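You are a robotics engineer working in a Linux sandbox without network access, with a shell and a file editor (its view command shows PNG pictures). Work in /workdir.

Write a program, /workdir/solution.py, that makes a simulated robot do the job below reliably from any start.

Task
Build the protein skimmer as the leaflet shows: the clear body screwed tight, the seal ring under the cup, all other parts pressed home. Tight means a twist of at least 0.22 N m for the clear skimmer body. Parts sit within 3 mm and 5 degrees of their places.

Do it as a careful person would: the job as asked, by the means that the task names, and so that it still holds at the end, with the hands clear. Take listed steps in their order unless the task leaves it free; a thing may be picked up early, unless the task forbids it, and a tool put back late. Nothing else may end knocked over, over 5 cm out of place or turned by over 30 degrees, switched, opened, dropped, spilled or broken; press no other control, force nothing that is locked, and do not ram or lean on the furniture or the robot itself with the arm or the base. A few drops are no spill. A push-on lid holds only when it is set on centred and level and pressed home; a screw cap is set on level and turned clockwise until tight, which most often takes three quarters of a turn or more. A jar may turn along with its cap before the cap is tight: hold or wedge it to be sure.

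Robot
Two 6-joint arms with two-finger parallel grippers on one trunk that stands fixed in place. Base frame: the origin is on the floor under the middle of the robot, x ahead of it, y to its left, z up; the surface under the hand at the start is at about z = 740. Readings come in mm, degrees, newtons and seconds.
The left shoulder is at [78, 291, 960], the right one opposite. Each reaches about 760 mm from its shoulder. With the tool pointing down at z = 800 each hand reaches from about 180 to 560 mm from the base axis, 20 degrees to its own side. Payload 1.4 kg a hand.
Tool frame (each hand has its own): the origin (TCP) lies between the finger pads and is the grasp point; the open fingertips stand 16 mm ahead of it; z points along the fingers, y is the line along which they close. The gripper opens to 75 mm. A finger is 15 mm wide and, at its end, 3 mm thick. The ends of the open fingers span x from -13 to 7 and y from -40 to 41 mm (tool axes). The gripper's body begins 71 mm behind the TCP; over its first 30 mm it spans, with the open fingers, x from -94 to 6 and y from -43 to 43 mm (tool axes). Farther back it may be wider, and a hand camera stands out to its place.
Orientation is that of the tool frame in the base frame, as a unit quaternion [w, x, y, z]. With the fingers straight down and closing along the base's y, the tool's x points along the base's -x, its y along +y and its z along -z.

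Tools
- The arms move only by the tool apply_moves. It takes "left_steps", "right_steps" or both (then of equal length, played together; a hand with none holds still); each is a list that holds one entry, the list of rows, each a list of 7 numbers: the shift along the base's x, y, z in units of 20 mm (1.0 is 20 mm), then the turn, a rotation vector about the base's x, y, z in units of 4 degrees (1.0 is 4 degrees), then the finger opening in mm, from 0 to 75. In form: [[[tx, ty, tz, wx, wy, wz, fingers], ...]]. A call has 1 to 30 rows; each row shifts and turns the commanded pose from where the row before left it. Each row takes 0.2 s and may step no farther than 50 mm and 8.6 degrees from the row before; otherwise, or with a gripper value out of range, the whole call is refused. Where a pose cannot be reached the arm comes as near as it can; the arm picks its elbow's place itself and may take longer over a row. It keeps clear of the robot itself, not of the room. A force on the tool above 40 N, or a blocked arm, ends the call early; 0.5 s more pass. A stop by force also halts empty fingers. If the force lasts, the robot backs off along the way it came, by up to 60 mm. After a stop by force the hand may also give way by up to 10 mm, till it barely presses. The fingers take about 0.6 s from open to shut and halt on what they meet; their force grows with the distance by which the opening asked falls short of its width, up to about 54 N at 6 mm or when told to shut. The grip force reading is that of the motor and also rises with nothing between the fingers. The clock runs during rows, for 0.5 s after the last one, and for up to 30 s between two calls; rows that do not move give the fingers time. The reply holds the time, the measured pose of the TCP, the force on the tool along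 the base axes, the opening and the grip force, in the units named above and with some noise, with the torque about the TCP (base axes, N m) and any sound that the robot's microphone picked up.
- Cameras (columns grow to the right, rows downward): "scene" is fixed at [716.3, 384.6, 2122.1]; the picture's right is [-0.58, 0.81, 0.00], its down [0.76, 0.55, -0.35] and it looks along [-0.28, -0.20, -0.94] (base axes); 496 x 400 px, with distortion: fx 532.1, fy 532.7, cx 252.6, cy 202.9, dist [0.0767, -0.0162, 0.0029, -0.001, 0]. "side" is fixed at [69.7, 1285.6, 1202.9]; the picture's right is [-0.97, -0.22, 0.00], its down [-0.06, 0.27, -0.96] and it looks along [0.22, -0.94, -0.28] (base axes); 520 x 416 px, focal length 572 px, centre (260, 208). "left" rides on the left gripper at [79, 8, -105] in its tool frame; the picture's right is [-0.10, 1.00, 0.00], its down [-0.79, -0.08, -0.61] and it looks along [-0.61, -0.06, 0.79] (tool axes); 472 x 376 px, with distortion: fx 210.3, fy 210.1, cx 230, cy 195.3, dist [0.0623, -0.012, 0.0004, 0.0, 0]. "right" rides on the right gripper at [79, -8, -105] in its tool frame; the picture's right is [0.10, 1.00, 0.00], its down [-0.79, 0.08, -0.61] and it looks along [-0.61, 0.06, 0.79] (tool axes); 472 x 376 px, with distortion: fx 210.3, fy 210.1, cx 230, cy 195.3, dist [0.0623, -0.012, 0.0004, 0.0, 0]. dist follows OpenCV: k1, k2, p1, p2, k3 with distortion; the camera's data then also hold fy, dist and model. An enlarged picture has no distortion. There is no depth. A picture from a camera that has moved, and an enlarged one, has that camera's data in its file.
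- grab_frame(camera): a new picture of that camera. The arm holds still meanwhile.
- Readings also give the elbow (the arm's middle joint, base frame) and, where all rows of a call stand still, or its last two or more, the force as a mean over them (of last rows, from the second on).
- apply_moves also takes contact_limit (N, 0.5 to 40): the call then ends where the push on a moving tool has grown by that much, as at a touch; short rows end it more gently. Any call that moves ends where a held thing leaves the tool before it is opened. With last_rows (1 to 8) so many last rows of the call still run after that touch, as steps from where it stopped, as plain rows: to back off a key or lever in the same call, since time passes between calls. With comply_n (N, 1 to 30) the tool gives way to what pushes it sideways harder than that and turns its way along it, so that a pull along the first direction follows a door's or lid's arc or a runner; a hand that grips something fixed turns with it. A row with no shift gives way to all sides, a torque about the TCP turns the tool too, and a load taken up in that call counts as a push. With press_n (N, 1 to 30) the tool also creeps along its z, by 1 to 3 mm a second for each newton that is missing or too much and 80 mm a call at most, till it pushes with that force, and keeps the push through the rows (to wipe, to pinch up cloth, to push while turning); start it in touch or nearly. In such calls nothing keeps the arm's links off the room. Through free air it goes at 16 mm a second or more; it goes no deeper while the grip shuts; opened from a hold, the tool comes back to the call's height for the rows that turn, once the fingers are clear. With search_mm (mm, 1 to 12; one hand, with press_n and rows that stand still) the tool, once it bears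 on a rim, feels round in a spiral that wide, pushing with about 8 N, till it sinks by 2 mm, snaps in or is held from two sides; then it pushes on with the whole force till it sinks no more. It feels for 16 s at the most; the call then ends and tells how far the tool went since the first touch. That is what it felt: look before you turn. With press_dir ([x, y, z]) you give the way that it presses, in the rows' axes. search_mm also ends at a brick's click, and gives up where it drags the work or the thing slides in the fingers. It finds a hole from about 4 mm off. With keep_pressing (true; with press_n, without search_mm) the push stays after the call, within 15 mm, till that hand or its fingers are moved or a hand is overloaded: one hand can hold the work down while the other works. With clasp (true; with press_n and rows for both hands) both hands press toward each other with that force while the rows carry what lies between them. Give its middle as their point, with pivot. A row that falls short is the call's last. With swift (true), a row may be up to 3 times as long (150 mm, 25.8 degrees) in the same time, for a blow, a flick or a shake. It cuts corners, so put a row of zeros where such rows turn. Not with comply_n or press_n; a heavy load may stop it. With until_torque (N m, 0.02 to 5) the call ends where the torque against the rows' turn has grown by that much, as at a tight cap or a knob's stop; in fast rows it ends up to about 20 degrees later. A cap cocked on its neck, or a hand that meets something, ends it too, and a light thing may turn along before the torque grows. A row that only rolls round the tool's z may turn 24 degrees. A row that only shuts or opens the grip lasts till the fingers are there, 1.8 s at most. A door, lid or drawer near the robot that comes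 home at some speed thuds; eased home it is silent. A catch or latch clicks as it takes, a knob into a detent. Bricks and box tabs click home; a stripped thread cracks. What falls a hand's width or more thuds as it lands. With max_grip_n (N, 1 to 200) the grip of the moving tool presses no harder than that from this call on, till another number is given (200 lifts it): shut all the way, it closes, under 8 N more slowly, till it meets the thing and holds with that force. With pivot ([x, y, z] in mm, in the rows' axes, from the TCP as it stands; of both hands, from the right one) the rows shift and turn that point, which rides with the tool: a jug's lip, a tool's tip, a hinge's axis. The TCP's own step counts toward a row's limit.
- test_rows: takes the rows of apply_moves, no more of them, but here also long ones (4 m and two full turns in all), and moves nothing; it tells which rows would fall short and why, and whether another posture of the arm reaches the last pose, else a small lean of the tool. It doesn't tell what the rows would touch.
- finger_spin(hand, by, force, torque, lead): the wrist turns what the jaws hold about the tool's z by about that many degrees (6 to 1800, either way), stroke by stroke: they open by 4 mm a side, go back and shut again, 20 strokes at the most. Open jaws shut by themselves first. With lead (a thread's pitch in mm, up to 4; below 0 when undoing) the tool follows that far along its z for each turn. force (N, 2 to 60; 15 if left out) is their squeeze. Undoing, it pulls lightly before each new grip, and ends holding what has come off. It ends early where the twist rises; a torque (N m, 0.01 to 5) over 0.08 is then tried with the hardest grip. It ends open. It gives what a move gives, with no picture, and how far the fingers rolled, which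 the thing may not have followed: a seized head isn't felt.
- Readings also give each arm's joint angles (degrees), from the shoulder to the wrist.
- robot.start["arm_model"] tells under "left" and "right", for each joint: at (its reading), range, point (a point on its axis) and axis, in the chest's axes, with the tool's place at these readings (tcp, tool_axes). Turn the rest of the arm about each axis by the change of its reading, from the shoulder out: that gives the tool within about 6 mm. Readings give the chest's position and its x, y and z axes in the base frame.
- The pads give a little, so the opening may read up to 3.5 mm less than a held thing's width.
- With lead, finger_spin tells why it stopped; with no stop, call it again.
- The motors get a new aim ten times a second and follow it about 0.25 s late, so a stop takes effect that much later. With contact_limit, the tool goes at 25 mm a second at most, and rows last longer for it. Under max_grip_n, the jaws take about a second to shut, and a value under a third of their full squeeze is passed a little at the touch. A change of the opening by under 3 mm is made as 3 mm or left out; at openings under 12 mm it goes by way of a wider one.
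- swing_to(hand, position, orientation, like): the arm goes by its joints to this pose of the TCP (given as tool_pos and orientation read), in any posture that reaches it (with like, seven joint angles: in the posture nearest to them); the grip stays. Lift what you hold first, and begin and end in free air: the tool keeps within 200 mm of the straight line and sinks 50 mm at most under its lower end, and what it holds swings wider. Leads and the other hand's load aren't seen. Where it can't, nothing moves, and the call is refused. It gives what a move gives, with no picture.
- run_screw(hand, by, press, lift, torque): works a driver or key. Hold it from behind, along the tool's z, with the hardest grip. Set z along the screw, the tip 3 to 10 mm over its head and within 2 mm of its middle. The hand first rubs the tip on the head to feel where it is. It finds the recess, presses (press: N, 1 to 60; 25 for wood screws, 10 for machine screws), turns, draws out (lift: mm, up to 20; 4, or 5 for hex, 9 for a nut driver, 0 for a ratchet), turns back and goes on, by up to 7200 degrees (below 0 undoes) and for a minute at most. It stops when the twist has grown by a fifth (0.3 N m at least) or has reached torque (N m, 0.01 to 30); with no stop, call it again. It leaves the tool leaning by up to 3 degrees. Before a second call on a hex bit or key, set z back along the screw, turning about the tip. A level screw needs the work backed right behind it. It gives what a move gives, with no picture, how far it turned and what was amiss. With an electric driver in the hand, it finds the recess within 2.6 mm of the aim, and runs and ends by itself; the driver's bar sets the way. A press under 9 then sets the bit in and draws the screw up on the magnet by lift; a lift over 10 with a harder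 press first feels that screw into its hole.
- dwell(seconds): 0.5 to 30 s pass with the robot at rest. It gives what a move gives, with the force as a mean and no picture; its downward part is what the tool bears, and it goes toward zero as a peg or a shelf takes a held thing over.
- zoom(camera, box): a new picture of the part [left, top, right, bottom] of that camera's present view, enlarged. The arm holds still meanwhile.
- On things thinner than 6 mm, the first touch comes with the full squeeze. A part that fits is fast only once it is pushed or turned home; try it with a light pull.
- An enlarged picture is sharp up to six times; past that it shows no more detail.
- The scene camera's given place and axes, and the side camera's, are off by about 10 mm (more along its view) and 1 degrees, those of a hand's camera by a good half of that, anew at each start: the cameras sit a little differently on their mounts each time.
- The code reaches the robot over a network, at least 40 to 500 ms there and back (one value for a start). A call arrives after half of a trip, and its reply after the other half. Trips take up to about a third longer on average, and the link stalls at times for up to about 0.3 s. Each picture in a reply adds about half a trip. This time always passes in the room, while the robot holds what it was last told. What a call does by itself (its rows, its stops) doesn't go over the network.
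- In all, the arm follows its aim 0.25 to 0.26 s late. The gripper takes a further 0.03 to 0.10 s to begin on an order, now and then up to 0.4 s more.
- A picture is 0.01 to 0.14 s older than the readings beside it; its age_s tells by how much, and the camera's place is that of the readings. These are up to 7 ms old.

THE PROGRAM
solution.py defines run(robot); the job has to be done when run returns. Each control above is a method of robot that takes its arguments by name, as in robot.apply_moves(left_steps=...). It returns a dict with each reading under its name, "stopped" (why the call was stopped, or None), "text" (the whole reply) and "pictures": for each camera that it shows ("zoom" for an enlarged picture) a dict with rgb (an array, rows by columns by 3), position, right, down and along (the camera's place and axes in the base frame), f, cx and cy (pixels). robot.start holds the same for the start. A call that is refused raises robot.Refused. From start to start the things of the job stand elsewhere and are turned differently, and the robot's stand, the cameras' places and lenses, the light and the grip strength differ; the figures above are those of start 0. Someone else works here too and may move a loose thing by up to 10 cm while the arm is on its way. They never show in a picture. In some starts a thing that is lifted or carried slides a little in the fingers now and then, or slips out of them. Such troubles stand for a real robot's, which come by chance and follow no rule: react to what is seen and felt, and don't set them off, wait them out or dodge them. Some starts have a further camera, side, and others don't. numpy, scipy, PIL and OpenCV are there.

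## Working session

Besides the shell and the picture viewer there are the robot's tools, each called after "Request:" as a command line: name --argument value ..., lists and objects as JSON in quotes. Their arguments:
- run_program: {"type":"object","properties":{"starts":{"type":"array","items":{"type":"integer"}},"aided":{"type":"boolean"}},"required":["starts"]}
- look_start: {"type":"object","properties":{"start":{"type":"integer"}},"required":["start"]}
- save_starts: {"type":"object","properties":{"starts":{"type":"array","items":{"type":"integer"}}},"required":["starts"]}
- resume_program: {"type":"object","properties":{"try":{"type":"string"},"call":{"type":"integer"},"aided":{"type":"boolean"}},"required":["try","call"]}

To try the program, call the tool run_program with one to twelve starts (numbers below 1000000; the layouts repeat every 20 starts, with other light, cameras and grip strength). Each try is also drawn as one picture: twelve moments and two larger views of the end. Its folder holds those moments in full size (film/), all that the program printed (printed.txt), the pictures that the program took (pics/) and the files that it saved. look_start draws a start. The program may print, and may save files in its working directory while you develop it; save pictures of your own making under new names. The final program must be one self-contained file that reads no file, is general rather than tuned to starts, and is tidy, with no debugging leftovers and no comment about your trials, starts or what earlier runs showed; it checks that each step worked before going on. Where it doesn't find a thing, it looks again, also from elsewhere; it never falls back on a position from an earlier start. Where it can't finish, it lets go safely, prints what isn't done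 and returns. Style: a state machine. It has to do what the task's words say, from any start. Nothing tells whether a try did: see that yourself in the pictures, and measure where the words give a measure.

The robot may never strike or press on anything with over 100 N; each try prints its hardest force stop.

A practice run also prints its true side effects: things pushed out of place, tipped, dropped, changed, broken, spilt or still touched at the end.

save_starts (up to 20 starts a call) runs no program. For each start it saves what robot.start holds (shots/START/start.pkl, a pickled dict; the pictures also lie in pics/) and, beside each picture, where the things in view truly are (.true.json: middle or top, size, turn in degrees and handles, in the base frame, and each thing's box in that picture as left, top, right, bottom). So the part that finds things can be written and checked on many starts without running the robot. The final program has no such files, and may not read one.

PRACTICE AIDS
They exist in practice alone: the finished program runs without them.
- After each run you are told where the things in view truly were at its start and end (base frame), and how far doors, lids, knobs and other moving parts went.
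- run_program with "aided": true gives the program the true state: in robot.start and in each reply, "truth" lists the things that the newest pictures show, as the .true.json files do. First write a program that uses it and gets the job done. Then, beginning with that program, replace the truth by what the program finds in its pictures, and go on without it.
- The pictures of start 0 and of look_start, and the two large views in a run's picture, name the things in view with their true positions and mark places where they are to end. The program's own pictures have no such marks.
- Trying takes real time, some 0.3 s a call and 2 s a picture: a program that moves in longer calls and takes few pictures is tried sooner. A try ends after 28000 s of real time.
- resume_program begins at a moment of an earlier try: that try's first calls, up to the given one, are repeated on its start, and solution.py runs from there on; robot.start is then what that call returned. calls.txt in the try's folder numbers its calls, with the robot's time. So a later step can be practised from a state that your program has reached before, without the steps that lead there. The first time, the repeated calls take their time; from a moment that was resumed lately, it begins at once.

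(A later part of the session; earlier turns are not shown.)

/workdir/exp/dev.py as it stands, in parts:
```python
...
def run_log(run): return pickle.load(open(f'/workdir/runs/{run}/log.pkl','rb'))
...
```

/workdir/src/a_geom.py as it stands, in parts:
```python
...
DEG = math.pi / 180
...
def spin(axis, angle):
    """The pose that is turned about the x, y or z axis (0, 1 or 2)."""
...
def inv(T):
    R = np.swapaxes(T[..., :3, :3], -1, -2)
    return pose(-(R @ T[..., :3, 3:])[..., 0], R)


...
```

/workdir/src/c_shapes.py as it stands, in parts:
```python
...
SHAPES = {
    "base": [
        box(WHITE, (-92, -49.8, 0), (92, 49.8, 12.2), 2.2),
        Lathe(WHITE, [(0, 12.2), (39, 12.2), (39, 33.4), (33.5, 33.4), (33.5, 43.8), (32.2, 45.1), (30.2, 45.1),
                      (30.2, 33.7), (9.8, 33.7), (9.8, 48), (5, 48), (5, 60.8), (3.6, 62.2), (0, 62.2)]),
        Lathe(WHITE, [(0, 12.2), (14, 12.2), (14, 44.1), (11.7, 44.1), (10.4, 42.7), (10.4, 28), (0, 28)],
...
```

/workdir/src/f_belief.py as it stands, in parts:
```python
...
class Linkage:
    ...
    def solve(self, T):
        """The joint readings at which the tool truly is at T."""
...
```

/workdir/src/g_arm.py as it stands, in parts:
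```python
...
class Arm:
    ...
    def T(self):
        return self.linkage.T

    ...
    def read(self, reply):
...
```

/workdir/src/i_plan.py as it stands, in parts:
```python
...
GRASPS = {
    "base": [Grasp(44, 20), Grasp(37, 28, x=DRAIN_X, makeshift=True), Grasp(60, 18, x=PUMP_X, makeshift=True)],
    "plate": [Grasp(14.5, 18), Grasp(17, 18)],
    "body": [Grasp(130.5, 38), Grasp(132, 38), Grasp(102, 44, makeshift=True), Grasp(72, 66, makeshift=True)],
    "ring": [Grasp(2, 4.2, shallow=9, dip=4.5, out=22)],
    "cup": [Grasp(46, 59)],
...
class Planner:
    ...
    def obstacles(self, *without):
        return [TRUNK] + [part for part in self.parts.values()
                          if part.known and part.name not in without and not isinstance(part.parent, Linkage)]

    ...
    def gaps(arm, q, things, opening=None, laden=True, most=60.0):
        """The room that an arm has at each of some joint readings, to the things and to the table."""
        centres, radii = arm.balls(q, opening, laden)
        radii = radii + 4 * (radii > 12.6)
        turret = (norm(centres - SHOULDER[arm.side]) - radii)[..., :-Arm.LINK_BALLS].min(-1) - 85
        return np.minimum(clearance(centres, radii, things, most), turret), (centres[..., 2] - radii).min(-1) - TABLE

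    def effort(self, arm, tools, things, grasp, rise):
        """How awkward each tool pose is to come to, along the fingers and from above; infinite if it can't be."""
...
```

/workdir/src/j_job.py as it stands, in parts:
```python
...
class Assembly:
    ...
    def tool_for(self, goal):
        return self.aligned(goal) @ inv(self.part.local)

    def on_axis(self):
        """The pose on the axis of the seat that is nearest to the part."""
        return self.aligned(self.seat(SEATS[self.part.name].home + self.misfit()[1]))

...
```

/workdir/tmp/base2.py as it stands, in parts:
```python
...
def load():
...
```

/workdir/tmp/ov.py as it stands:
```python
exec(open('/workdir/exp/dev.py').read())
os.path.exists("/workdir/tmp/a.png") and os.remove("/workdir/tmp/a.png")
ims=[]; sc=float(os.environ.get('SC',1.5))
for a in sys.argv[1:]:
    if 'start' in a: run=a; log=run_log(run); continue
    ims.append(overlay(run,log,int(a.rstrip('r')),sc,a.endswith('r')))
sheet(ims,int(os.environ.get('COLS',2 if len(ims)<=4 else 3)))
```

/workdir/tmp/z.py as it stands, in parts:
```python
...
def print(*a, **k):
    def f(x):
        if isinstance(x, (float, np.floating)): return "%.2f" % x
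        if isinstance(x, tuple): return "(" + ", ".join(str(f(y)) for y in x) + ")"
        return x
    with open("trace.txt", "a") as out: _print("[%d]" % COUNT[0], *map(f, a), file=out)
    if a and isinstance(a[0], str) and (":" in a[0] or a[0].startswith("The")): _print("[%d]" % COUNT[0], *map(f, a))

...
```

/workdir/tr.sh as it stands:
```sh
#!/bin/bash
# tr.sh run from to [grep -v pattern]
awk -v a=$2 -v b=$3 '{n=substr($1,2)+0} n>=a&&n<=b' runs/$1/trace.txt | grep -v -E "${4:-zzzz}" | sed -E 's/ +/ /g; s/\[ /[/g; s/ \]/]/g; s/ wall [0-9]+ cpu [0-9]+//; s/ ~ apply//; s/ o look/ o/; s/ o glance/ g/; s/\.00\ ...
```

```bash
cd /workdir && ./tr.sh 027_start12 300 420 'o left' | grep -E "truth|==|stopped|l (1[0-9]|2[0-9]|30) " | cut -c1-150 | head -90; cat exp/dev.py
```

```text
[302] truth [449, 105, 845] 0 -153 [778, 913] base [449, 105, 773] 80 0
[302] == screw body left [1.21 3.49 0.13]
[304] l 16 [446.1 101.5 911.3] F [1 0.1 10.4] M [0.44 0.4 0.08] w 36.70 50.90  m [1.64 1.61 0.27]
[305] truth [449, 105, 845] 0 163 [777, 912] base [449, 105, 773] 80 0
[305] == regrip body left [0.24 3.29 0.09]
[310] truth [449, 105, 845] 0 163 [777, 912] base [449, 105, 773] 80 0
[310] == screw body left [0.79 2.91 0.04]
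[312] l 17 [447.8 101.4 910.4] F [3.2 0 1.7] M [-0.2 -0.21 -0.07] w 36.70 50.10 stopped in row 11 (left hand): the torque grew by the amount asked; th
[313] truth [449, 105, 845] 0 135 [777, 912] base [449, 105, 773] 80 0
[313] == tighten body left [1.88 3.13 0.24]
[320] truth [449, 105, 844] 0 126 [777, 912] base [449, 105, 773] 80 0
[320] == regrip body left [0.52 3.2 0.1]
[326] truth [449, 105, 844] 0 126 [777, 912] base [449, 105, 773] 80 0
[326] == screw body left [0.91 2.92 0.3]
[328] l 15 [448.1 100.2 913.7] F [3.3 -1.6 2] M [0.06 -0.28 -0.04] w 37.10 50.30 stopped in row 3 (left hand): the torque grew by the amount asked; th
[329] truth [449, 105, 844] 0 124 [777, 912] base [449, 105, 773] 80 0
[329] == tighten body left [0.35 2.97 0.34]
[336] truth [449, 105, 844] 0 115 [777, 912] base [449, 105, 773] 80 0
[336] == screw body left [1.67 2.81 0.57]
[338] l 11 [446.2 101.5 910.8] F [-4.6 1.7 7.6] M [-0.32 -0.4 0.07] w 37.10 51  m [1.67 0.63 0.39]
[339] truth [448, 105, 844] 0 85 [777, 912] base [449, 105, 773] 80 0
[339] == regrip body left [0.34 2.7 0.35]
[345] truth [449, 105, 844] 0 85 [777, 912] base [449, 105, 773] 80 0
[345] == screw body left [0.27 2.3 0.1]
[347] l 16 [448.5 100.8 913] F [4.4 -1.8 3.1] M [0.14 -0.23 -0.04] w 36.70 50.70 stopped in row 4 (left hand): the torque grew by the amount asked; th
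[348] truth [449, 105, 844] 0 82 [777, 912] base [449, 105, 773] 80 0
[348] == tighten body left [1.89 2.89 0.18]
[355] truth [449, 105, 844] 0 73 [776, 912] base [449, 105, 773] 80 0
[355] == screw body left [0.12 2.83 0.13]
[357] l 11 [447.5 101.1 912] F [3.2 -1.3 2.5] M [-0.15 -0.26 0.02] w 36.70 50.60 stopped in row 11 (left hand): the torque grew by the amount asked; t
[358] truth [449, 105, 844] 0 44 [776, 911] base [449, 105, 773] 80 0
[358] == tighten body left [1.35 2.21 0.22]
[362] truth [449, 105, 844] 0 41 [776, 911] base [449, 105, 773] 80 0
[362] == regrip body left [0.66 2.31 0.3]
[367] truth [449, 105, 844] 0 41 [776, 911] base [449, 105, 773] 80 0
[367] == screw body left [0.42 1.9 0.15]
[369] l 15 [446.4 101.5 910.4] F [-4.1 1.7 7.9] M [0 -0.27 0.07] w 36.40 50.70  m [1.62 -0.19 0.52]
[370] truth [449, 105, 843] 0 -1 [776, 911] base [449, 105, 773] 80 0
[370] == regrip body left [0.62 1.88 0.24]
[375] truth [449, 105, 843] 0 -1 [776, 911] base [449, 105, 773] 80 0
[375] == screw body left [0.95 1.75 0.28]
[377] l 15 [446.8 101.5 910.1] F [-5.1 2.5 7] M [-0.16 -0.46 0.1] w 37.10 51  m [2.29 -0.1 0.6]
[378] truth [449, 105, 843] 0 -42 [775, 911] base [449, 105, 773] 80 0
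[378] == regrip body left [1.1 1.79 0.25]
[383] truth [449, 105, 843] 0 -42 [775, 911] base [449, 105, 773] 80 0
[383] == screw body left [0.48 1.25 0.1]
[385] l 16 [448.3 102.2 911.1] F [3.6 -1.6 3] M [-0.07 -0.27 -0.04] w 36 50.30 stopped in row 9 (left hand): the torque grew by the amount asked; the 
[386] truth [449, 105, 843] 0 -62 [775, 911] base [449, 105, 773] 80 0
[386] == tighten body left [1.55 0.97 0.34]
[393] truth [449, 105, 843] 0 -72 [775, 910] base [449, 105, 773] 80 0
[393] == screw body left [0.82 0.93 0.35]
[396] truth [449, 105, 843] 0 -87 [775, 910] base [449, 105, 773] 80 0
[396] == regrip body left [1.06 1.05 0.31]
[401] truth [449, 105, 843] 0 -87 [775, 910] base [449, 105, 773] 80 0
[401] == screw body left [1.29 0.99 0.27]
[403] l 18 [447.8 100 909.5] F [2.6 -0.3 2.3] M [0 -0.24 -0.03] w 37.10 50.80 stopped in row 3 (left hand): the torque grew by the amount asked; the  
[404] truth [449, 105, 843] 0 -88 [775, 910] base [449, 105, 773] 80 0
[404] == tighten body left [1.47 0.74 0.36]
[411] truth [449, 105, 843] 0 -98 [775, 910] base [449, 105, 773] 80 0
[411] == screw body left [0.71 1.18 0.22]
[411] truth [449, 105, 843] 0 -98 [775, 910] base [449, 105, 773] 80 0
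[411] == recover body left [0.71 1.18 0.22]
[413] truth [449, 105, 843] 0 -98 [775, 910] base [449, 105, 773] 80 0
[413] == survey body left [0.71 1.18 0.22]
[414] l 15 [149.6 520.2 1019.6] F [0.6 2.7 1.7] M [0.01 0 0.04] w 55.10 0  m [0.71 1.18 0.22]
# offline helpers
import glob, os, json, pickle, time, sys
def tool_axes(f,l): return tool_pose((0,0,0),f,l)[:3,:3]
for _f in sorted(glob.glob('/workdir/src/[a-y]_*.py')): exec(compile(open(_f).read(),_f,'exec'))
exec(open('/workdir/exp/common.py').read())
def draw(view,things,world=None,scale=2,crop=None):
    world=things if world is None else world
    im=cv2.resize(np.clip(view.rgb*(150/view.table.max()),0,255).astype(np.uint8),None,fx=scale,fy=scale,interpolation=cv2.INTER_CUBIC)
    for t in things:
        o=Outline(view,t,world,spacing=4)
        for p,tr in zip(o.pixels(),o.trust):
            cv2.circle(im,(int(((p[0]+.5)*scale-.5)*16),int(((p[1]+.5)*scale-.5)*16)),14,(0,255,0) if tr==1 else (255,255,0),-1,cv2.LINE_AA,4)
    return im
def sheet(ims,cols,name='/workdir/tmp/a.png'):
    h=max(i.shape[0] for i in ims); w=max(i.shape[1] for i in ims)
    ims=[cv2.copyMakeBorder(i,0,h-i.shape[0],0,w-i.shape[1],0) for i in ims]
    while len(ims)%cols: ims.append(ims[0]*0)
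    cv2.imwrite(name,np.vstack([np.hstack(ims[i:i+cols]) for i in range(0,len(ims),cols)])[:,:,::-1])
def aim_view(view,things,world,reach):
    sh,sc=best_shifts(view,things,world,reach)[0],0
    u=view.project(things[0].origin)
    view.T=turned(view.T,turn_onto(view.rays(u+sh),view.rays(u)),view.origin)
    return sh,sc
def calibrate(make,params,items,iters=3,reaches=(4,3),fixed=(),prior=1.5,verbose=True):
    """items: (view, thing, extra world, freedom factory); thing.shape is set from make(params)"""
    names=[n for n in params if n not in fixed]; p0=dict(params)
    for it in range(iters):
        shape=make(params); H=np.eye(len(names))/prior**2; g=np.array([(p0[n]-params[n])/prior**2 for n in names]); sup=[]
        alts=[make({**params,n:params[n]+0.02}) for n in names]
        for view,thing,extra,mk in items:
            if hasattr(thing,'w'): shape=make(params,thing.w); alts=[make({**params,n:params[n]+0.02},thing.w) for n in names]
            thing.shape=shape; world=[thing]+extra
            fr=mk(view,thing); sup+=fit([(view,thing)],world,[fr],reaches)
            o=Outline(view,thing,world,spacing=3)
            if len(o)<10: continue
            o.search(reaches[-1]); m,w=o.misfit(1.5); sl=o.slopes(); pts=o.points()
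            Jp=np.c_[sl,cross(pts-fr.pivot,sl)]@fr.basis*(1 if thing in fr.members else -1)
            sp=3*norm(thing.origin-view.origin)/view.f
            def allpts(sh):
                return [ (at(T,p),t@T[:3,:3].T) for s in sh if s.fitted for T in [thing.T@s.place] for p,t in s.edges(at(inv(T),view.origin),sp)]
            A=allpts(shape); P=np.vstack([a[0] for a in A])
            from scipy.spatial import cKDTree
            idx=cKDTree(P).query(pts)[1]; J=[]
            for alt in alts:
                B=allpts(alt)
                if len(B)==len(A) and all(len(a[0])==len(b[0]) for a,b in zip(A,B)): D=np.vstack([b[0] for b in B])[idx]-pts
                else:
                    Q=np.vstack([b[0] for b in B]); D=Q[cKDTree(Q).query(pts)[1]]-pts
                j=(D*sl).sum(1)/0.02
                j[np.abs(j)>3*np.linalg.norm(sl,axis=1)]=0
                J.append(j)
            J=np.array(J).T; w=w/2
            Hpp=Jp.T@(Jp*w[:,None])+np.eye(6); Hps=Jp.T@(J*w[:,None])
            H+=J.T@(J*w[:,None])-Hps.T@np.linalg.solve(Hpp,Hps)
            g+=J.T@(m*w)-Hps.T@np.linalg.solve(Hpp,Jp.T@(m*w)-fr.used)
        d=np.linalg.solve(H,g); sd=np.sqrt(np.diag(np.linalg.inv(H)))
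        for n,x in zip(names,d): params[n]=params[n]+float(x)
        if verbose: print('support',np.mean(sup).round(3),np.min(sup).round(3),'step',np.abs(d).max().round(2))
    print({n:round(params[n],2) for n in params}); print('weak',[(n,round(float(s),2)) for n,s in zip(names,sd) if s>0.15])
    for view,thing,*_ in items: thing.shape=make(params,thing.w) if hasattr(thing,'w') else make(params)
    return params
NAMES={'skimmer base':'base','black seal ring':'ring','red bubble plate':'plate','clear skimmer body':'body','collection cup':'cup','red cup lid':'lid','grey drain pipe':'pipe','red level knob':'knob','blue air tube':'tube','white air muffler':'muffler','skimmer parts holder':'holder'}
def true_pose(t):
    n=NAMES[t['name']]; c=vec(*t['centre']); H=t['size'][2]
    if n in('base','holder'): R=rot(EZ*t['yaw']*DEG)
    elif t['tilt']>45: R=turn_onto(EZ,heading(t['yaw']*DEG)*math.sin(t['tilt']*DEG)+EZ*math.cos(t['tilt']*DEG))
    else: R=np.eye(3)
    T=pose(c-R[:,2]*H/2,R)
    if t['tilt']==0: T[2,3]=t['foot_top_z'][0]
    return T
def true_things(truth): return {NAMES[t['name']]:Thing(SHAPES[NAMES[t['name']]],true_pose(t)) for t in truth if t['name'] in NAMES}
def survey_log(s): return pickle.load(open('/workdir/runs/%s_start%d/log.pkl'%('009' if s<12 else '010',s),'rb'))
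def survey_truth(s):
    tr={}
    for p in survey_log(s):
        for t in p['truth'] or []: tr[t['name']]=t
    return tr
def run_log(run): return pickle.load(open(f'/workdir/runs/{run}/log.pkl','rb'))
def load_picture(run,log,call):
    n,name,kw,rep=[c for c in log['calls'] if c[0]==call][0]
    key,p=list(rep['pictures'].items())[0]; p=dict(p)
    fs=sorted(glob.glob(f'/workdir/runs/{run}/pics/*.png'),key=lambda f:int(os.path.basename(f).split('_')[0]))
    f=fs[-sum(1 for c in log['calls'] if c[0]>=call and c[3]['pictures'])]
    p['rgb']=cv2.imread(f)[:,:,::-1].copy(); return kw['camera'],p
def start_table(run,cam,_c={}):
    if (run,cam) not in _c:
        s=run.split('start')[1]; f=sorted(glob.glob(f'/workdir/runs/*_start{s}/pics/000_{cam}.png'))[0]
        _c[run,cam]=table_colour(cv2.imread(f)[:,:,::-1].copy())
    return _c[run,cam]
def load_view(run,log,call):
    cam,p=load_picture(run,log,call); v=View(p,start_table(run,cam))
    S=[s for s in log['sights'] if s['call']==call]
    if S: v.T=S[0]['C']
    return cam,v,S
def overlay(run,log,call,scale=1.5,raw=False):
    cam,v,S=load_view(run,log,call); things=[]
    for s in S:
        if s['group']: continue
        things.append(Thing(finger_shape(s['width']) if s['part']=='fingers' else SHAPES[s['part']],v.T@inv(s['C'])@s['T']))
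    names=[s['part'] for s in S]
    im=draw(v,[] if raw else things,things+([t for t in sight_world(S[0]) if t.name not in names or t.name=='fingers'] if S else []),scale)
    cv2.putText(im,f'{call} {cam} '+' '.join('%s %.2f'%(s['part'],s['support']) for s in S[:3]),(4,16),0,0.5,(255,255,0),1,cv2.LINE_AA)
    return im

def sight_world(s):
    out=[]
    for n,T,w in s.get('world',[]):
        t=Thing(finger_shape(w) if n=='fingers' else SHAPES[n],T); t.name=n; out.append(t)
    return out
```

```bash
cd /workdir && ls runs/027_start12 runs/027_start12/film; cat src/a_geom.py | sed -n 1,209p
```

```text
runs/027_start12:
calls.txt
film
film.png
log.pkl
pics
printed.txt
solution.py
trace.txt

runs/027_start12/film:
00_0s.png
01_36s.png
02_63s.png
03_110s.png
04_141s.png
05_196s.png
06_244s.png
07_328s.png
08_406s.png
09_559s.png
10_656s.png
11_739s.png
"""Builds the protein skimmer with two soft arms.

The parts are known by their shapes. Their outlines are fitted to the pictures, and one Kalman filter
turns these fits into the poses of the parts and the errors of the arms and cameras. A state machine
(see Assembly) picks each part, lines it up by sight, presses or screws it home and checks the result.
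"""
import collections
import contextlib
import copy
import functools
import heapq
import itertools
import math
from typing import NamedTuple, Optional

import cv2
import numpy as np
from scipy.spatial import ConvexHull
from scipy.spatial.distance import cdist
from scipy.spatial.transform import Rotation

# ------------------------------------------------------------------ geometry
# Lengths are in mm, angles in radians, poses are 4 x 4 matrices; most functions also take stacks of them.

DEG = math.pi / 180
TABLE = 740.0
EX, EY, EZ = np.eye(3)
LEVEL = np.array([1.0, 1.0, 0.0])


def vec(*values):
    return np.array(values, float)


def norm(v):
    return np.sqrt(np.einsum("...i,...i", v, v))


def unit(v):
    return v / np.maximum(norm(v), 1e-12)[..., None]


def cross(a, b):
    return np.stack([a[..., 1] * b[..., 2] - a[..., 2] * b[..., 1],
                     a[..., 2] * b[..., 0] - a[..., 0] * b[..., 2],
                     a[..., 0] * b[..., 1] - a[..., 1] * b[..., 0]], -1)


def wrap(angle):
    return (angle + math.pi) % (2 * math.pi) - math.pi


def heading(angle):
    return np.stack([np.cos(angle), np.sin(angle), 0 * angle], -1)


def azimuth(v):
    return np.arctan2(v[..., 1], v[..., 0])


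def angle_between(a, b):
    return np.arctan2(norm(cross(a, b)), (a * b).sum(-1))


def rot(turn):
    return cv2.Rodrigues(np.array(turn, float))[0]


def rotvec(R):
    return Rotation.from_matrix(R[..., :3, :3]).as_rotvec()


def turn_onto(a, b):
    """The shortest rotation that takes direction a to direction b."""
    across = cross(a, b)
    if norm(across) < 1e-9:
        across = cross(a, vec(0.6, 0.8, 0) if abs(a[2]) > 0.5 else EZ)
    return rot(unit(across) * angle_between(a, b))


def pose(p=(0, 0, 0), R=np.eye(3)):
    T = np.zeros(np.broadcast_shapes(np.shape(p)[:-1], R.shape[:-2]) + (4, 4))
    T[..., :3, :3], T[..., :3, 3], T[..., 3, 3] = R, p, 1
    return T


def spin(axis, angle):
    """The pose that is turned about the x, y or z axis (0, 1 or 2)."""
    T = np.zeros(np.shape(angle) + (4, 4)) + np.eye(4)
    i, j = (axis + 1) % 3, (axis + 2) % 3
    T[..., i, i] = T[..., j, j] = np.cos(angle)
    T[..., j, i], T[..., i, j] = np.sin(angle), -np.sin(angle)
    return T


def inv(T):
    R = np.swapaxes(T[..., :3, :3], -1, -2)
    return pose(-(R @ T[..., :3, 3:])[..., 0], R)


def at(T, points):
    """Where points that are given in the frame T lie."""
    points = np.asarray(points, float)
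    if points.ndim == 1:
        return T[..., :3, :3] @ points + T[..., :3, 3]
    return points @ np.swapaxes(T[..., :3, :3], -1, -2) + T[..., None, :3, 3]


def shifted(T, shift):
    return pose(T[..., :3, 3] + shift, T[..., :3, :3])


def turned(T, R, about):
    return pose(about - R @ about, R) @ T


def twisted(T, twist, about):
    """T turned about a point by the last three values, and shifted by the first three."""
    return shifted(turned(T, rot(twist[3:]), about), twist[:3])


def twist_between(A, B, about):
    """The twist about a point that takes pose A to pose B."""
    step = B @ inv(A)
    return np.r_[at(step, about) - about, rotvec(step)]


def moved_pivot(old, new):
    """The matrix that restates a twist about one point as a twist about another."""
    M = np.eye(6)
    M[:3, 3:] = cross(np.eye(3), new - old).T
    return M


def standing(x, y, z=TABLE, yaw=0.0):
    return pose((x, y, z)) @ spin(2, yaw)


def blend(A, B, s):
    return twisted(A, s * twist_between(A, B, A[:3, 3]), A[:3, 3])


def gap(A, B):
    """Distance and angle between two poses."""
    return norm(A[..., :3, 3] - B[..., :3, 3]), norm(rotvec(B @ inv(A)))


def tool_pose(p, facing, lean):
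    """A tool pose with level jaws, the fingers leaning from straight down toward `facing`."""
    return pose(p) @ spin(2, facing) @ spin(1, math.pi - lean)


# ------------------------------------------------------------------ kinematics
# Joints: shoulder yaw, three pitches, wrist yaw, roll.

SHOULDER = {"left": vec(60, 300, 960), "right": vec(60, -300, 960)}
SHOULDER_OUT, UPPER_ARM, FOREARM, WRIST_LINK = 20.0, 264.0, (245.0, 60.0), 74.0
WRIST_IN_TOOL = vec(-44, 0, -166.3)
JOINT_LOW = vec(-140, -88, 2, -88, -88, -118) * DEG
JOINT_HIGH = vec(140, 118, 175, 88, 88, 118) * DEG


def chain(side, q):
    """The tool's pose, a point on each joint's axis, and these axes."""
    q = np.moveaxis(q, -1, 0)
    turret = pose(SHOULDER[side]) @ spin(2, q[0])
    upper = turret @ pose((SHOULDER_OUT, 0, 0)) @ spin(1, q[1])
    fore = upper @ pose((0, 0, UPPER_ARM)) @ spin(1, q[2] - math.pi / 2)
    link = fore @ pose((FOREARM[0], 0, FOREARM[1])) @ spin(1, q[3] - math.pi / 2)
    wrist = link @ pose((0, 0, -WRIST_LINK)) @ spin(0, q[4])
    hand = wrist @ spin(2, -q[5]) @ spin(1, math.pi)
    frames = (turret, upper, fore, link, wrist, hand)
    points = np.stack([frame[..., :3, 3] for frame in frames], -2)
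    axes = np.stack([frame[..., :3, k] for frame, k in zip(frames, (2, 1, 1, 1, 0, 2))], -2)
    return hand @ pose(-WRIST_IN_TOOL), points, axes


def forward(side, q):
    return chain(side, q)[0]


def jacobian(side, q):
    """Shift (rows 0 to 2) and turn (rows 3 to 5) of the tool for each joint."""
    T, points, axes = chain(side, q)
    return np.vstack([cross(axes, T[:3, 3] - points).T, axes.T])


def joints(side, T):
    """Joint angles for a tool pose, without regard to their limits; the elbow is straight if it lies too far."""
    w = at(T, WRIST_IN_TOOL) - SHOULDER[side]
    yaw = azimuth(w)
    R = spin(2, -yaw) @ T
    swing = np.arcsin(np.clip(R[..., 1, 2], -1, 1))
    pitch = np.arctan2(-R[..., 0, 2], -R[..., 2, 2])
    R = spin(0, -swing) @ spin(1, -pitch) @ R
    out = norm(w[..., :2]) - SHOULDER_OUT + WRIST_LINK * np.sin(pitch)
    up = w[..., 2] + WRIST_LINK * np.cos(pitch)
    fore = math.hypot(*FOREARM)
    c = np.clip((out ** 2 + up ** 2 - UPPER_ARM ** 2 - fore ** 2) / (2 * UPPER_ARM * fore), -1, 1)
    bend = np.arccos(c)
    shoulder = np.arctan2(out, up) - np.arctan2(fore * np.sin(bend), UPPER_ARM + fore * c)
    elbow = bend + math.atan2(FOREARM[1], FOREARM[0])
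    return np.stack([yaw, shoulder, elbow, wrap(pitch + math.pi - shoulder - elbow), swing,
                     np.arctan2(R[..., 1, 0], -R[..., 0, 0])], -1)


def joint_room(q):
    """How far the nearest joint is from its limit, or the elbow from being stretched."""
    return np.minimum(np.minimum(q - JOINT_LOW, JOINT_HIGH - q).min(-1), (q[..., 2] - 26 * DEG) / 2)
```

```bash
cd /workdir && export OMP_NUM_THREADS=1 && cat > tmp/job.py <<'E'
exec(open('/workdir/exp/dev.py').read())
import io
np.set_printoptions(precision=2, suppress=True, linewidth=200, legacy="1.25")
def load_job(run, call, state=None):
    log = run_log(run)
    c, st, part, data = [s for s in log["states"] if s[0] == call and (state is None or s[1] == state)][0]
    class U(pickle.Unpickler):
        def persistent_load(self, i):
            return {"class": lambda: globals()[i[1]], "robot": lambda: None, "none": lambda: None, "shape": lambda: SHAPES[i[1]]}[i[0]]()
    return U(io.BytesIO(data)).load()
E
cat > tmp/t1.py <<'E'
exec(open('/workdir/tmp/job.py').read())
job=load_job('027_start12',287,'screw')
arm=job.arm; P=job.planner; seat=job.on_axis(); tool=job.tool_for(seat)
for n,p in job.parts.items(): print(n,p.T[:3,3], p.known)
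tools = seat @ spin(2, np.arange(-180,181,10)*DEG) @ inv(seat) @ tool
things=P.obstacles("body","plate")
costs=P.effort(arm,tools,things,GRASPS['body'][0],10.)
q=arm.linkage.solve(tools)
for k,a in enumerate(range(-180,181,10)):
    print(a,costs[k].round(2),(q[k]/DEG).round(0),[round(float(g),1) for g in P.gaps(arm,q[k],things,55,False)])
E
python3 tmp/t1.py
```

```text
base [451.28 105.26 739.95] True
holder [404.55 -80.78 740.  ] True
leaflet [795.58  88.23 740.  ] True
plate [451.31 105.27 787.97] True
body [450.85 105.29 777.87] True
ring [405.69 -50.58 759.12] True
cup [ 523.01 -356.47  740.  ] True
lid [ 465.66 -216.19  739.99] True
pipe [633.23 422.3  739.99] True
knob [402.52 219.1  740.  ] True
tube [ 402.08 -132.61  749.71] True
muffler [ 624.99 -219.86  752.98] True
-180 inf [-32.  44.  58.  77.   0.  58.] [60.0, 160.5]
-170 inf [-31.  46.  55.  78.   0.  49.] [60.0, 160.5]
-160 inf [-31.  48.  52.  79.   0.  39.] [60.0, 160.5]
-150 inf [-30.  49.  49.  81.   0.  30.] [60.0, 160.5]
-140 inf [-29.  50.  47.  82.   0.  21.] [60.0, 160.5]
-130 inf [-28.  51.  46.  82.   0.  12.] [60.0, 160.5]
-120 inf [-27.  51.  46.  82.   0.   3.] [60.0, 160.5]
-110 inf [-26.  51.  46.  82.   0.  -6.] [60.0, 160.5]
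-100 inf [-25.  51.  47.  82.   0. -15.] [60.0, 160.5]
-90 inf [-25.  49.  49.  81.   0. -25.] [60.0, 160.5]
-80 inf [-24.  48.  52.  80.  -0. -34.] [60.0, 160.5]
-70 inf [-23.  46.  55.  78.  -0. -43.] [60.0, 160.5]
-60 inf [-22.  45.  58.  77.  -0. -52.] [60.0, 160.5]
-50 inf [-22.  43.  61.  76.  -0. -62.] [60.0, 160.5]
-40 2.26 [-22.  41.  65.  74.  -0. -72.] [60.0, 160.5]
-30 1.49 [-21.  39.  68.  73.  -0. -81.] [60.0, 160.5]
-20 1.01 [-21.  37.  71.  71.  -0. -91.] [60.0, 160.5]
-10 0.76 [ -22.   35.   74.   70.   -0. -101.] [60.0, 160.4]
0 1.2 [ -22.   33.   77.   69.   -0. -112.] [60.0, 160.4]
10 inf [ -22.   31.   80.   68.   -0. -122.] [60.0, 160.4]
20 inf [ -23.   30.   82.   68.   -0. -133.] [60.0, 160.4]
30 inf [ -24.   29.   83.   67.   -0. -144.] [60.0, 160.4]
40 inf [ -25.   28.   85.   66.   -0. -155.] [60.0, 160.4]
50 inf [ -26.   27.   85.   66.    0. -166.] [60.0, 160.4]
60 inf [ -27.   27.   86.   66.    0. -177.] [60.0, 160.4]
70 inf [-28.  27.  85.  66.   0. 172.] [60.0, 160.4]
80 inf [-29.  28.  85.  66.   0. 161.] [60.0, 160.4]
90 inf [-30.  29.  84.  67.   0. 150.] [60.0, 160.4]
100 inf [-31.  30.  82.  67.   0. 139.] [60.0, 160.5]
110 inf [-32.  31.  80.  68.   0. 128.] [60.0, 160.5]
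120 inf [-32.  32.  77.  69.   0. 118.] [60.0, 160.5]
130 0.77 [-33.  34.  75.  70.   0. 107.] [60.0, 160.5]
140 0.98 [-33.  36.  72.  71.   0.  97.] [60.0, 160.5]
150 1.4 [-33.  38.  69.  72.   0.  87.] [60.0, 160.5]
160 2.11 [-33.  40.  65.  74.   0.  77.] [60.0, 160.5]
170 inf [-32.  42.  62.  75.   0.  68.] [60.0, 160.5]
180 inf [-32.  44.  58.  77.   0.  58.] [60.0, 160.5]
```

View /workdir/runs/027_start12/film/08_406s.png

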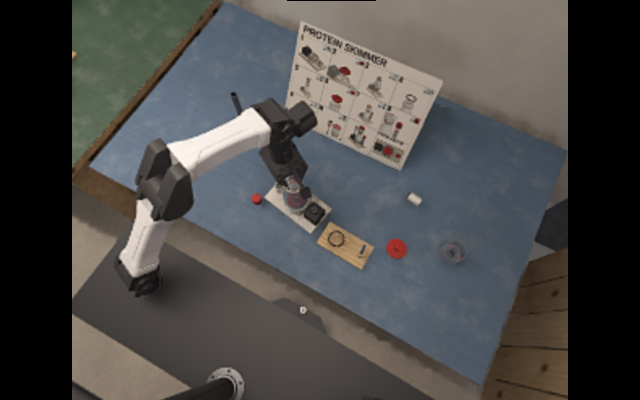

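```bash
cd /workdir && grep -n -E "== (screw|tighten|release|regrip|recover|slip_on|set_on)" runs/027_start1/trace.txt | cut -c1-90 | head -40; ./tr.sh 027_start1 228 250 | cut -c1-200
```

```text
146:[116] == release plate left wall 218 cpu 41 [1.32 0.23 0.23]
277:[207] == set_on body left wall 342 cpu 54 [ 0.59 16.04  0.09]
284:[211] == screw body left wall 351 cpu 54 [0.33 6.39 0.14]
292:[214] == tighten body left wall 357 cpu 54 [1.39 5.07 0.13]
308:[221] == screw body left wall 366 cpu 55 [0.69 4.88 0.43]
316:[224] == tighten body left wall 371 cpu 55 [2.12 4.78 0.22]
332:[231] == regrip body left wall 381 cpu 55 [0.85 4.63 0.24]
347:[238] == screw body left wall 390 cpu 55 [0.6  4.67 0.1 ]
355:[241] == tighten body left wall 402 cpu 55 [1.49 5.02 0.68]
371:[248] == screw body left wall 413 cpu 55 [2.12 4.6  0.63]
379:[251] == tighten body left wall 418 cpu 55 [2.61 4.47 0.83]
395:[258] == screw body left wall 427 cpu 55 [2.66 4.53 0.73]
403:[261] == tighten body left wall 432 cpu 55 [0.66 4.43 0.37]
419:[268] == screw body left wall 441 cpu 55 [1.27 4.03 0.43]
427:[271] == tighten body left wall 446 cpu 55 [0.76 4.07 0.33]
443:[278] == screw body left wall 456 cpu 55 [0.45 3.96 0.09]
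451:[281] == tighten body left wall 462 cpu 55 [1.93 3.45 0.12]
467:[288] == regrip body left wall 473 cpu 55 [2.86 3.46 0.36]
478:[293] == screw body left wall 479 cpu 56 [1.52 3.17 0.32]
486:[296] == tighten body left wall 483 cpu 56 [1.21 3.14 0.28]
502:[303] == screw body left wall 492 cpu 56 [2.29 3.38 0.44]
512:[307] == regrip body left wall 521 cpu 56 [0.71 2.01 0.16]
527:[314] == screw body left wall 531 cpu 56 [1.45 1.61 0.18]
535:[317] == tighten body left wall 535 cpu 56 [1.25 1.69 0.21]
551:[324] == screw body left wall 544 cpu 56 [1.85 1.71 0.22]
559:[327] == tighten body left wall 560 cpu 56 [3.73 1.43 0.31]
575:[334] == screw body left wall 570 cpu 56 [3.9  1.32 0.65]
583:[337] == tighten body left wall 581 cpu 57 [ 3.7  -0.7   0.61]
591:[340] == release body left wall 588 cpu 57 [ 2.12 -1.04  0.4 ]
599:[343] == recover body left wall 591 cpu 57 [1.54 0.88 1.18]
643:[366] == screw body left wall 611 cpu 58 [0.46 0.63 0.56]
651:[369] == tighten body left wall 614 cpu 58 [1.47 1.06 0.39]
661:[373] == release body left wall 621 cpu 58 [1.53 0.72 0.39]
721:[414] == slip_on ring right wall 682 cpu 61 [ 0.27 24.76  0.17]
725:[415] == release ring right wall 685 cpu 61 [ 0.06 24.33  0.5 ]
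736:[421] == recover ring right wall 690 cpu 62 [0.36 8.   4.9 ]
762:[435] == recover ring right wall 701 cpu 63 [1.04 8.02 5.  ]
783:[446] == recover ring right wall 706 cpu 64 [1.09 8.04 5.1 ]
804:[457] == recover ring right wall 711 cpu 65 [1.09 8.05 5.2 ]
825:[468] == recover ring right wall 716 cpu 66 [1.08 8.07 5.31]
[228] l 1 [313.1 33 909.4] F [2.4 -0.7 17.5] M [0.17 0.16 0.12] w 36 54.50  m [2.55 2.87 0.36]
[229] l 1 [313.8 33.5 909.3] F [1.9 -1.5 15.9] M [0.02 0.11 0.03] w 36 54.70  m [2.27 2.83 0.26]
[230] l 1 [313.8 33.4 909.2] F [1.3 -0.7 15.8] M [-0.06 0.08 0.02] w 36 54.40  m [2.45 2.75 0.32]
[231] l 7 [315 32.9 911] F [-1.3 0.5 -1.6] M [0.03 0.09 0.02] w 36 55.20  m [0.85 4.63 0.24]
[231] truth [316, 23, 846] 0 117 [778, 913] base [316, 23, 773] 91 0
[231] == regrip body left [0.85 4.63 0.24]
[232] l 2 [314.9 32.6 911] F [0.1 1.8 -1.4] M [-0.04 -0.04 0.01] w 55.20 0.10  m [0.85 4.63 0.24]
[233] l 26 [314.5 25 921.9] F [5.1 -4.1 1.6] M [0.03 0.03 -0.03] w 55.20 0.10  m [0 4.63 0]
[234] o left base 0.76/1/345/2.3; body 0.83/0/170/0.4
[235] l 8 [315.8 26.8 919.9] F [0.7 0.3 0.7] M [0 -0.02 0.03] w 55.20 0  m [0.01 4.67 0.04]
[236] l 8 [315.3 27 920] F [-0.8 0.5 0.8] M [0.03 0.01 0.01] w 55.20 0.10  m [0.01 4.67 0.04]
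[237] l 8 [315.2 27.2 918.8] F [0.8 1 0.7] M [0.02 0.02 0] w 55.20 0.10  m [0.01 4.67 0.04]
[238] l 2 [315.1 26.8 918.7] F [-3.6 2.6 -0.7] M [-0.16 -0.12 0.02] w 36.40 55.30  m [0.01 4.67 0.04]
[238] truth [316, 23, 846] 0 117 [778, 913] base [316, 23, 773] 91 0
[238] == screw body left [0.6 4.67 0.1]
[239] l 4 [316.1 27.6 917.5] F [2.8 -0.7 10.3] M [-0.1 -0.1 0.04] w 36.40 54.60  m [1.79 3.56 0.26]
[240] l 30 [312.6 29.9 916] F [-1 1.6 1.4] M [-0.06 0.22 -0.08] w 36.40 54.60 stopped in row 29 (left hand): the torque grew by the amount asked; th  m [2.18 4.8 0.69]
[241] ~ swing l 0 [313.1 30.6 916.2] F [-0.3 1.8 0] M [0.02 0.15 0.05] w 36.40 54  m [1.49 5.02 0.68]
[241] truth [315, 23, 845] 0 38 [778, 913] base [316, 23, 773] 91 0
[241] == tighten body left [1.49 5.02 0.68]
[242] l 7 [312.4 28.7 913.9] F [1.4 -1.3 17] M [-0.09 -0.1 -0.05] w 36.40 54.40  m [3.02 2.6 0.61]
[243] l 1 [312.2 28.8 914.1] F [2.6 -2 15.2] M [0.08 -0.01 0.05] w 36.40 55.20  m [3.05 2.89 0.58]
[244] l 1 [312.3 29.1 913.9] F [1.9 -2.9 16.8] M [0.02 -0.16 0.04] w 36.40 54.40  m [3.26 2.8 0.76]
[245] l 1 [312.1 29 913.7] F [1.1 -0.1 15.8] M [-0.11 -0.04 0.03] w 36.40 54.20  m [3.73 2.69 0.84]
[246] l 1 [312.3 29.2 913.6] F [-0.1 -0.3 14.9] M [-0.22 -0.46 0.03] w 36.40 53.90  m [3.37 2.67 0.8]
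[247] l 1 [312.2 29.2 913.5] F [-0.2 -0.4 15.3] M [-0.21 -0.55 0.04] w 36.40 54.10  m [3.15 2.67 0.66]
[248] l 7 [313.1 30.3 915.3] F [1.3 -0.9 0.9] M [0.22 0.29 0.09] w 36.40 54  m [2.12 4.6 0.63]
[248] truth [316, 23, 845] 0 29 [777, 913] base [316, 23, 773] 91 0
[248] == screw body left [2.12 4.6 0.63]
[249] l 4 [312.6 29.6 914] F [1.1 -1.1 11.4] M [-0.13 -0.2 -0.01] w 36.40 54.50  m [2.53 3.24 0.55]
[250] l 30 [312.4 30.3 914.9] F [0.3 0.5 0.1] M [0.22 0.16 -0.01] w 36.40 53.50 stopped in row 4 (left hand): the torque grew by the amount asked; the  m [2.94 4.56 0.83]
```

```bash
cd /workdir && ./tr.sh 027_start19 112 225 'o scene' | cut -c1-170
```

```text
[112] o right base 0.60/1/546/1.1; plate 0.97/1/171/0.4
[113] o left base 0.89/2/599/0.7; plate 0.87/1/344/0.7
[114] o right base 0.84/2/695/0.9; plate 0.91/1/375/0.4
[114] truth [372, 31, 798] 0 48 [788, 808] base [372, 31, 773] 87 0
[114] == choose plate left [0.06 0.01 0.1]
[114] == reach body left [524.49 9.02 99.81]
[115] r 16 [149 -518.1 1019.1] F [-0.3 2.9 -3.1] M [-0.03 0.07 -0.07] w 75.10 0.10 
[116] l 20 [646.5 534 875.7] F [-0.5 -1 1.2] M [-0.01 0.09 -0.02] w 74.90 0 
[117] g left body 0.76/0/196/1.4; 
[118] o left body 0.77/3/394/1.0
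[119] l 1 [647.4 536 830.2] F [-0.6 0.1 1.7] M [-0.07 0.08 -0.09] w 74.90 0 
[120] o left body 0.80/0/434/0.3
[121] l 8 [656.2 543.9 813.7] F [-5 -2.7 0.7] M [0.03 -0.04 0.02] w 74.90 0 
[122] l 8 [654.6 542.9 809.1] F [-4.1 -1.8 0.9] M [0 -0.02 0.01] w 74.90 0.70 
[123] o left body!missing 0.14/1/426/0.6
[123] reach: the body is not where it was
[123] truth [674, 538, 772] 100 11 [716, 828] base [372, 31, 773] 87 0
[123] == recover body left [524.67 9.01 99.83]
[124] l 2 [654.6 542.9 809.2] F [-3.9 -1.8 0.6] M [0.01 0.01 0.05] w 74.90 0.10 
[125] l 8 [631.8 521.2 835.6] F [5.6 1.5 -1.2] M [-0.04 0.07 -0.02] w 74.90 0.10 
[125] truth [671, 537, 773] 100 25 [720, 826] base [372, 31, 773] 87 0
[125] == survey body left [524.67 9.01 99.83]
[126] l 17 [149 521.6 1018.8] F [1.7 2.6 2.1] M [0.02 0.04 0.05] w 74.90 0.10 
[127] o scene leaflet 1/3/222/4.1
[128] o scene base 0.88/0/663/1.9
[129] o scene holder 0.95/0/272/2.6
[130] o scene ring 0.77/0/239/1.9
[131] o scene tube 0.97/0/84/0.5
[132] o scene body 0.44/4/399/3.6
[133] o scene muffler 0.93/0/123/1.0
[134] o scene lid 1/0/115/3.4
[135] o scene knob 0.92/0/94/1.3
[136] o scene cup 0.94/0/191/1.8
[137] o scene pipe 0.76/0/54/0.3
[137] truth [670, 537, 773] 100 36 [721, 824] base [372, 31, 773] 87 0
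[137] == explore body left [522.16 9.48 99.79]
[137] truth [670, 537, 773] 100 36 [721, 824] base [372, 31, 773] 87 0
[137] == choose body left [522.16 9.48 99.79]
[137] == reach body left [522.16 9.48 99.79]
[138] l 15 [638.8 531.8 865.7] F [-6.7 -1.6 0.7] M [-0.03 0.04 -0.08] w 74.90 0.10 
[139] g left body 0.76/1/215/1.0; 
[140] o left body 0.74/10/451/0.9
[141] l 1 [644.9 533.6 831.6] F [0.7 0 2.2] M [-0.02 0.01 0.05] w 74.90 0 
[142] o left body 0.82/1/423/0.6
[143] l 8 [653 540.5 810.6] F [-1.1 -1 1.1] M [-0.03 0.04 0.06] w 74.90 0.10 
[144] o left body 0.80/13/423/2.9
[145] l 9 [667.3 549.4 792.2] F [-10.6 -3.9 0.9] M [-0.03 -0.09 0.04] w 74.90 0.60 
[145] == close_in body left [522.49 9.47 99.83]
[146] l 8 [668.3 552.2 792.6] F [-3.4 -2.6 0.9] M [0.03 0.02 0.08] w 74.90 0.10 
[147] l 8 [670.3 552.1 789.4] F [-8.3 -4.4 1.2] M [0.02 0 0.06] w 74.90 0.10 
[148] l 8 [668.9 551.6 788.1] F [-3.3 -0.8 0.8] M [0.03 -0.08 0.05] w 74.90 0.10 
[149] o left body!missing 0.38/29/422/5.2
[149] close_in: the body is not where it was
[149] truth [674, 533, 771] 100 -9 [713, 830] base [372, 31, 773] 87 0
[149] == recover body left [522.49 9.47 99.83]
[150] l 2 [668.9 551.6 788.1] F [-2.7 -1.3 -0.4] M [0.02 -0.07 0.03] w 74.90 0.30 
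[151] l 8 [641.5 533.1 811.5] F [6.6 3.5 -0.3] M [-0.03 0.04 -0.08] w 74.90 0.30 
[151] truth [666, 530, 771] 100 -19 [713, 830] base [372, 31, 773] 87 0
[151] == survey body left [522.49 9.47 99.83]
[152] l 17 [149.1 521.2 1018.8] F [2.5 1.2 2] M [-0.01 0.06 0.03] w 74.90 0.10 
[153] o scene leaflet 1/1/222/2.8
[154] o scene base 0.86/0/654/1.5
[155] o scene holder 0.95/0/272/2.7
[156] o scene ring 0.77/0/241/1.7
[157] o scene tube 0.99/0/84/0.5
[158] o scene body!missing 0.35/15/393/10.1
[159] o scene muffler 0.94/0/123/0.9
[160] o scene lid 1/0/115/3.4
[161] o scene knob 0.91/0/94/1.3
[162] o scene cup 0.95/0/191/1.5
[163] o scene pipe 0.76/0/54/0.3
[173] o scene body!missing 0.36/4/171/5.4
[174] o scene body 0.90/1/388/4.2
[174] truth [666, 530, 771] 100 -19 [713, 830] base [372, 31, 773] 87 0
[174] == explore body left [517.14 9.78 99.72]
[174] truth [666, 530, 771] 100 -19 [713, 830] base [372, 31, 773] 87 0
[174] == choose body left [517.14 9.78 99.72]
[174] == reach body left [517.14 9.78 99.72]
[175] l 16 [639.1 522.8 861.5] F [1.6 0 -0.3] M [0.02 0.09 -0.05] w 74.90 0 
[176] g left body 0.82/1/228/1.8; 
[177] o left body 0.81/1/473/0.8
[178] l 1 [642.4 524.1 822.3] F [1.8 0.6 1.8] M [-0.02 0.06 0.02] w 74.90 0.10 
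[179] o left body 0.81/1/406/1.2
[180] l 8 [650.1 530 804.5] F [-3.7 -1.8 0.6] M [0.02 -0.02 0.04] w 74.90 0.50 
[181] l 8 [652.6 533.2 807.2] F [-2.8 -1 0.8] M [-0.03 -0.02 0.06] w 74.90 0.10 
[182] o left body 0.84/4/414/1.9
[183] l 8 [665.4 541.6 790] F [-7 -3.2 1] M [0.03 -0.08 0.03] w 74.90 0.10 
[183] == close_in body left [517.21 9.71 99.72]
[184] l 8 [668.2 542.8 787.8] F [-6 -2.5 1.2] M [0.04 -0.07 -0.01] w 74.90 0.10 
[185] l 8 [667.2 543.6 788.3] F [-0.5 -0.1 1.6] M [0.02 -0.02 0.05] w 74.90 0.10 
[186] l 8 [665.6 543.2 787.7] F [-1.9 -0.2 1] M [-0.02 0.03 0.02] w 74.90 0.20 
[187] o left body 0.62/10/399/3.0
[188] l 8 [667.3 542.7 788.1] F [-5.1 -1.6 1.9] M [-0.02 -0.03 0.02] w 74.90 0.10 
[189] l 8 [667 542.5 787.4] F [-8.6 -2.5 1.4] M [-0.01 0 0.07] w 74.90 0.10 
[190] l 8 [668.5 542.5 789] F [-2.6 -0.7 1.2] M [0.02 0.01 0] w 74.90 0.10 
[191] o left body 0.61/6/408/1.6
[191] truth [664, 529, 771] 100 -21 [713, 830] base [372, 31, 773] 87 0
[191] == grasp body left [517.28 9.66 99.72]
[192] l 2 [683.4 550.5 813.7] F [-2.6 -0.7 3.6] M [0.04 0.01 0.05] w 0 43.80 
[192] grasp: the fingers have missed the body
[192] truth [654, 521, 771] 100 -15 [713, 830] base [372, 31, 773] 87 0
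[192] == recover body left [517.28 9.66 99.72]
[193] l 2 [668.2 543.8 788] F [-5.7 -2.7 1.1] M [0 -0.02 0.03] w 75.10 0 
[194] l 7 [666.1 542.8 817] F [0.8 0.3 -1.8] M [0.02 -0.06 0.03] w 75.10 0 
[194] truth [654, 521, 771] 100 -15 [713, 830] base [372, 31, 773] 87 0
[194] == survey body left [517.28 9.66 99.72]
[195] l 18 [149 523.8 1019.7] F [1.3 1.1 1.1] M [-0.01 0.03 0.05] w 75.10 0 
[196] o scene leaflet 1/1/222/3.2
[197] o scene base 0.89/0/654/1.3
[198] o scene holder 0.95/0/272/2.3
[199] o scene ring 0.78/0/243/1.5
[200] o scene tube 0.99/0/84/0.5
[201] o scene body 0.91/26/392/14.0
[202] o scene muffler 0.92/0/123/0.7
[203] o scene lid 1/1/115/3.7
[204] o scene knob 0.91/0/94/1.4
[205] o scene cup 0.94/0/191/1.5
[206] o scene pipe 0.75/0/54/0.3
[206] truth [654, 521, 771] 100 -15 [713, 830] base [372, 31, 773] 87 0
[206] == explore body left [502.35 9.99 99.65]
[206] truth [654, 521, 771] 100 -15 [713, 830] base [372, 31, 773] 87 0
[206] == choose body left [502.35 9.99 99.65]
[206] == reach body left [502.35 9.99 99.65]
[207] l 16 [630.6 511.8 861.6] F [-9.1 -2.4 0.8] M [-0.05 0.1 -0.05] w 75.10 0.10 
[208] g left body 0.84/1/221/1.5; 
[209] o left body 0.81/0/467/0.5
[210] l 1 [634.6 512.7 826.7] F [0.9 0.8 2.2] M [-0.02 0.08 0.01] w 75.10 0.10 
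[211] o left body 0.83/0/412/0.5
[212] l 8 [641.8 519.7 804.2] F [-2.4 -2.1 0.9] M [0.03 0 0.03] w 75.10 0 
[213] o left body 0.83/3/421/1.4
[214] l 8 [652.4 532 788.6] F [0.5 -0.2 0.6] M [0.04 0.01 0.04] w 75.10 0 
[214] == close_in body left [502.4 9.92 99.64]
[215] l 8 [653.2 533.3 785.5] F [-3.7 -1 1.6] M [0.01 0.06 0.03] w 75.10 0 
[216] l 8 [654.4 534 787.3] F [-4.3 -1.8 1.5] M [0.02 0.02 0.05] w 75.10 0 
[217] o left body 0.48/7/404/2.4
[217] truth [654, 521, 771] 100 -15 [713, 830] base [372, 31, 773] 87 0
[217] == grasp body left [502.46 9.89 99.63]
[218] l 2 [672.2 545.6 812.2] F [3.1 0.5 3.1] M [0.04 -0.05 0.05] w 0 41.80 
[218] grasp: the fingers have missed the body
[218] truth [648, 514, 771] 100 -15 [713, 830] base [372, 31, 773] 87 0
[218] == recover body left [502.46 9.89 99.63]
[219] l 2 [657.5 537.8 791.7] F [-1.3 0 0.9] M [0.06 -0.06 0.04] w 75.10 0 
[220] l 7 [655.2 537.9 820.7] F [-6.6 -2.5 -1.6] M [0.03 -0.12 0] w 75.10 0 
[220] truth [649, 513, 773] 100 -18 [713, 832] base [372, 31, 773] 87 0
[220] == survey body left [502.46 9.89 99.63]
[221] l 18 [149.5 523.5 1020.2] F [1.7 2.7 2.1] M [-0.02 0 0.02] w 75.10 0.10 
[222] o scene leaflet 1/1/222/3.3
[223] o scene base 0.89/0/654/1.3
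[224] o scene holder 0.95/0/272/2.1
[225] o scene ring 0.78/0/243/1.4
```

```bash
cd /workdir && export OMP_NUM_THREADS=1 && SC=1 python3 tmp/ov.py 027_start19 117 120 144 149 187 191
```

```text
(no output)
```

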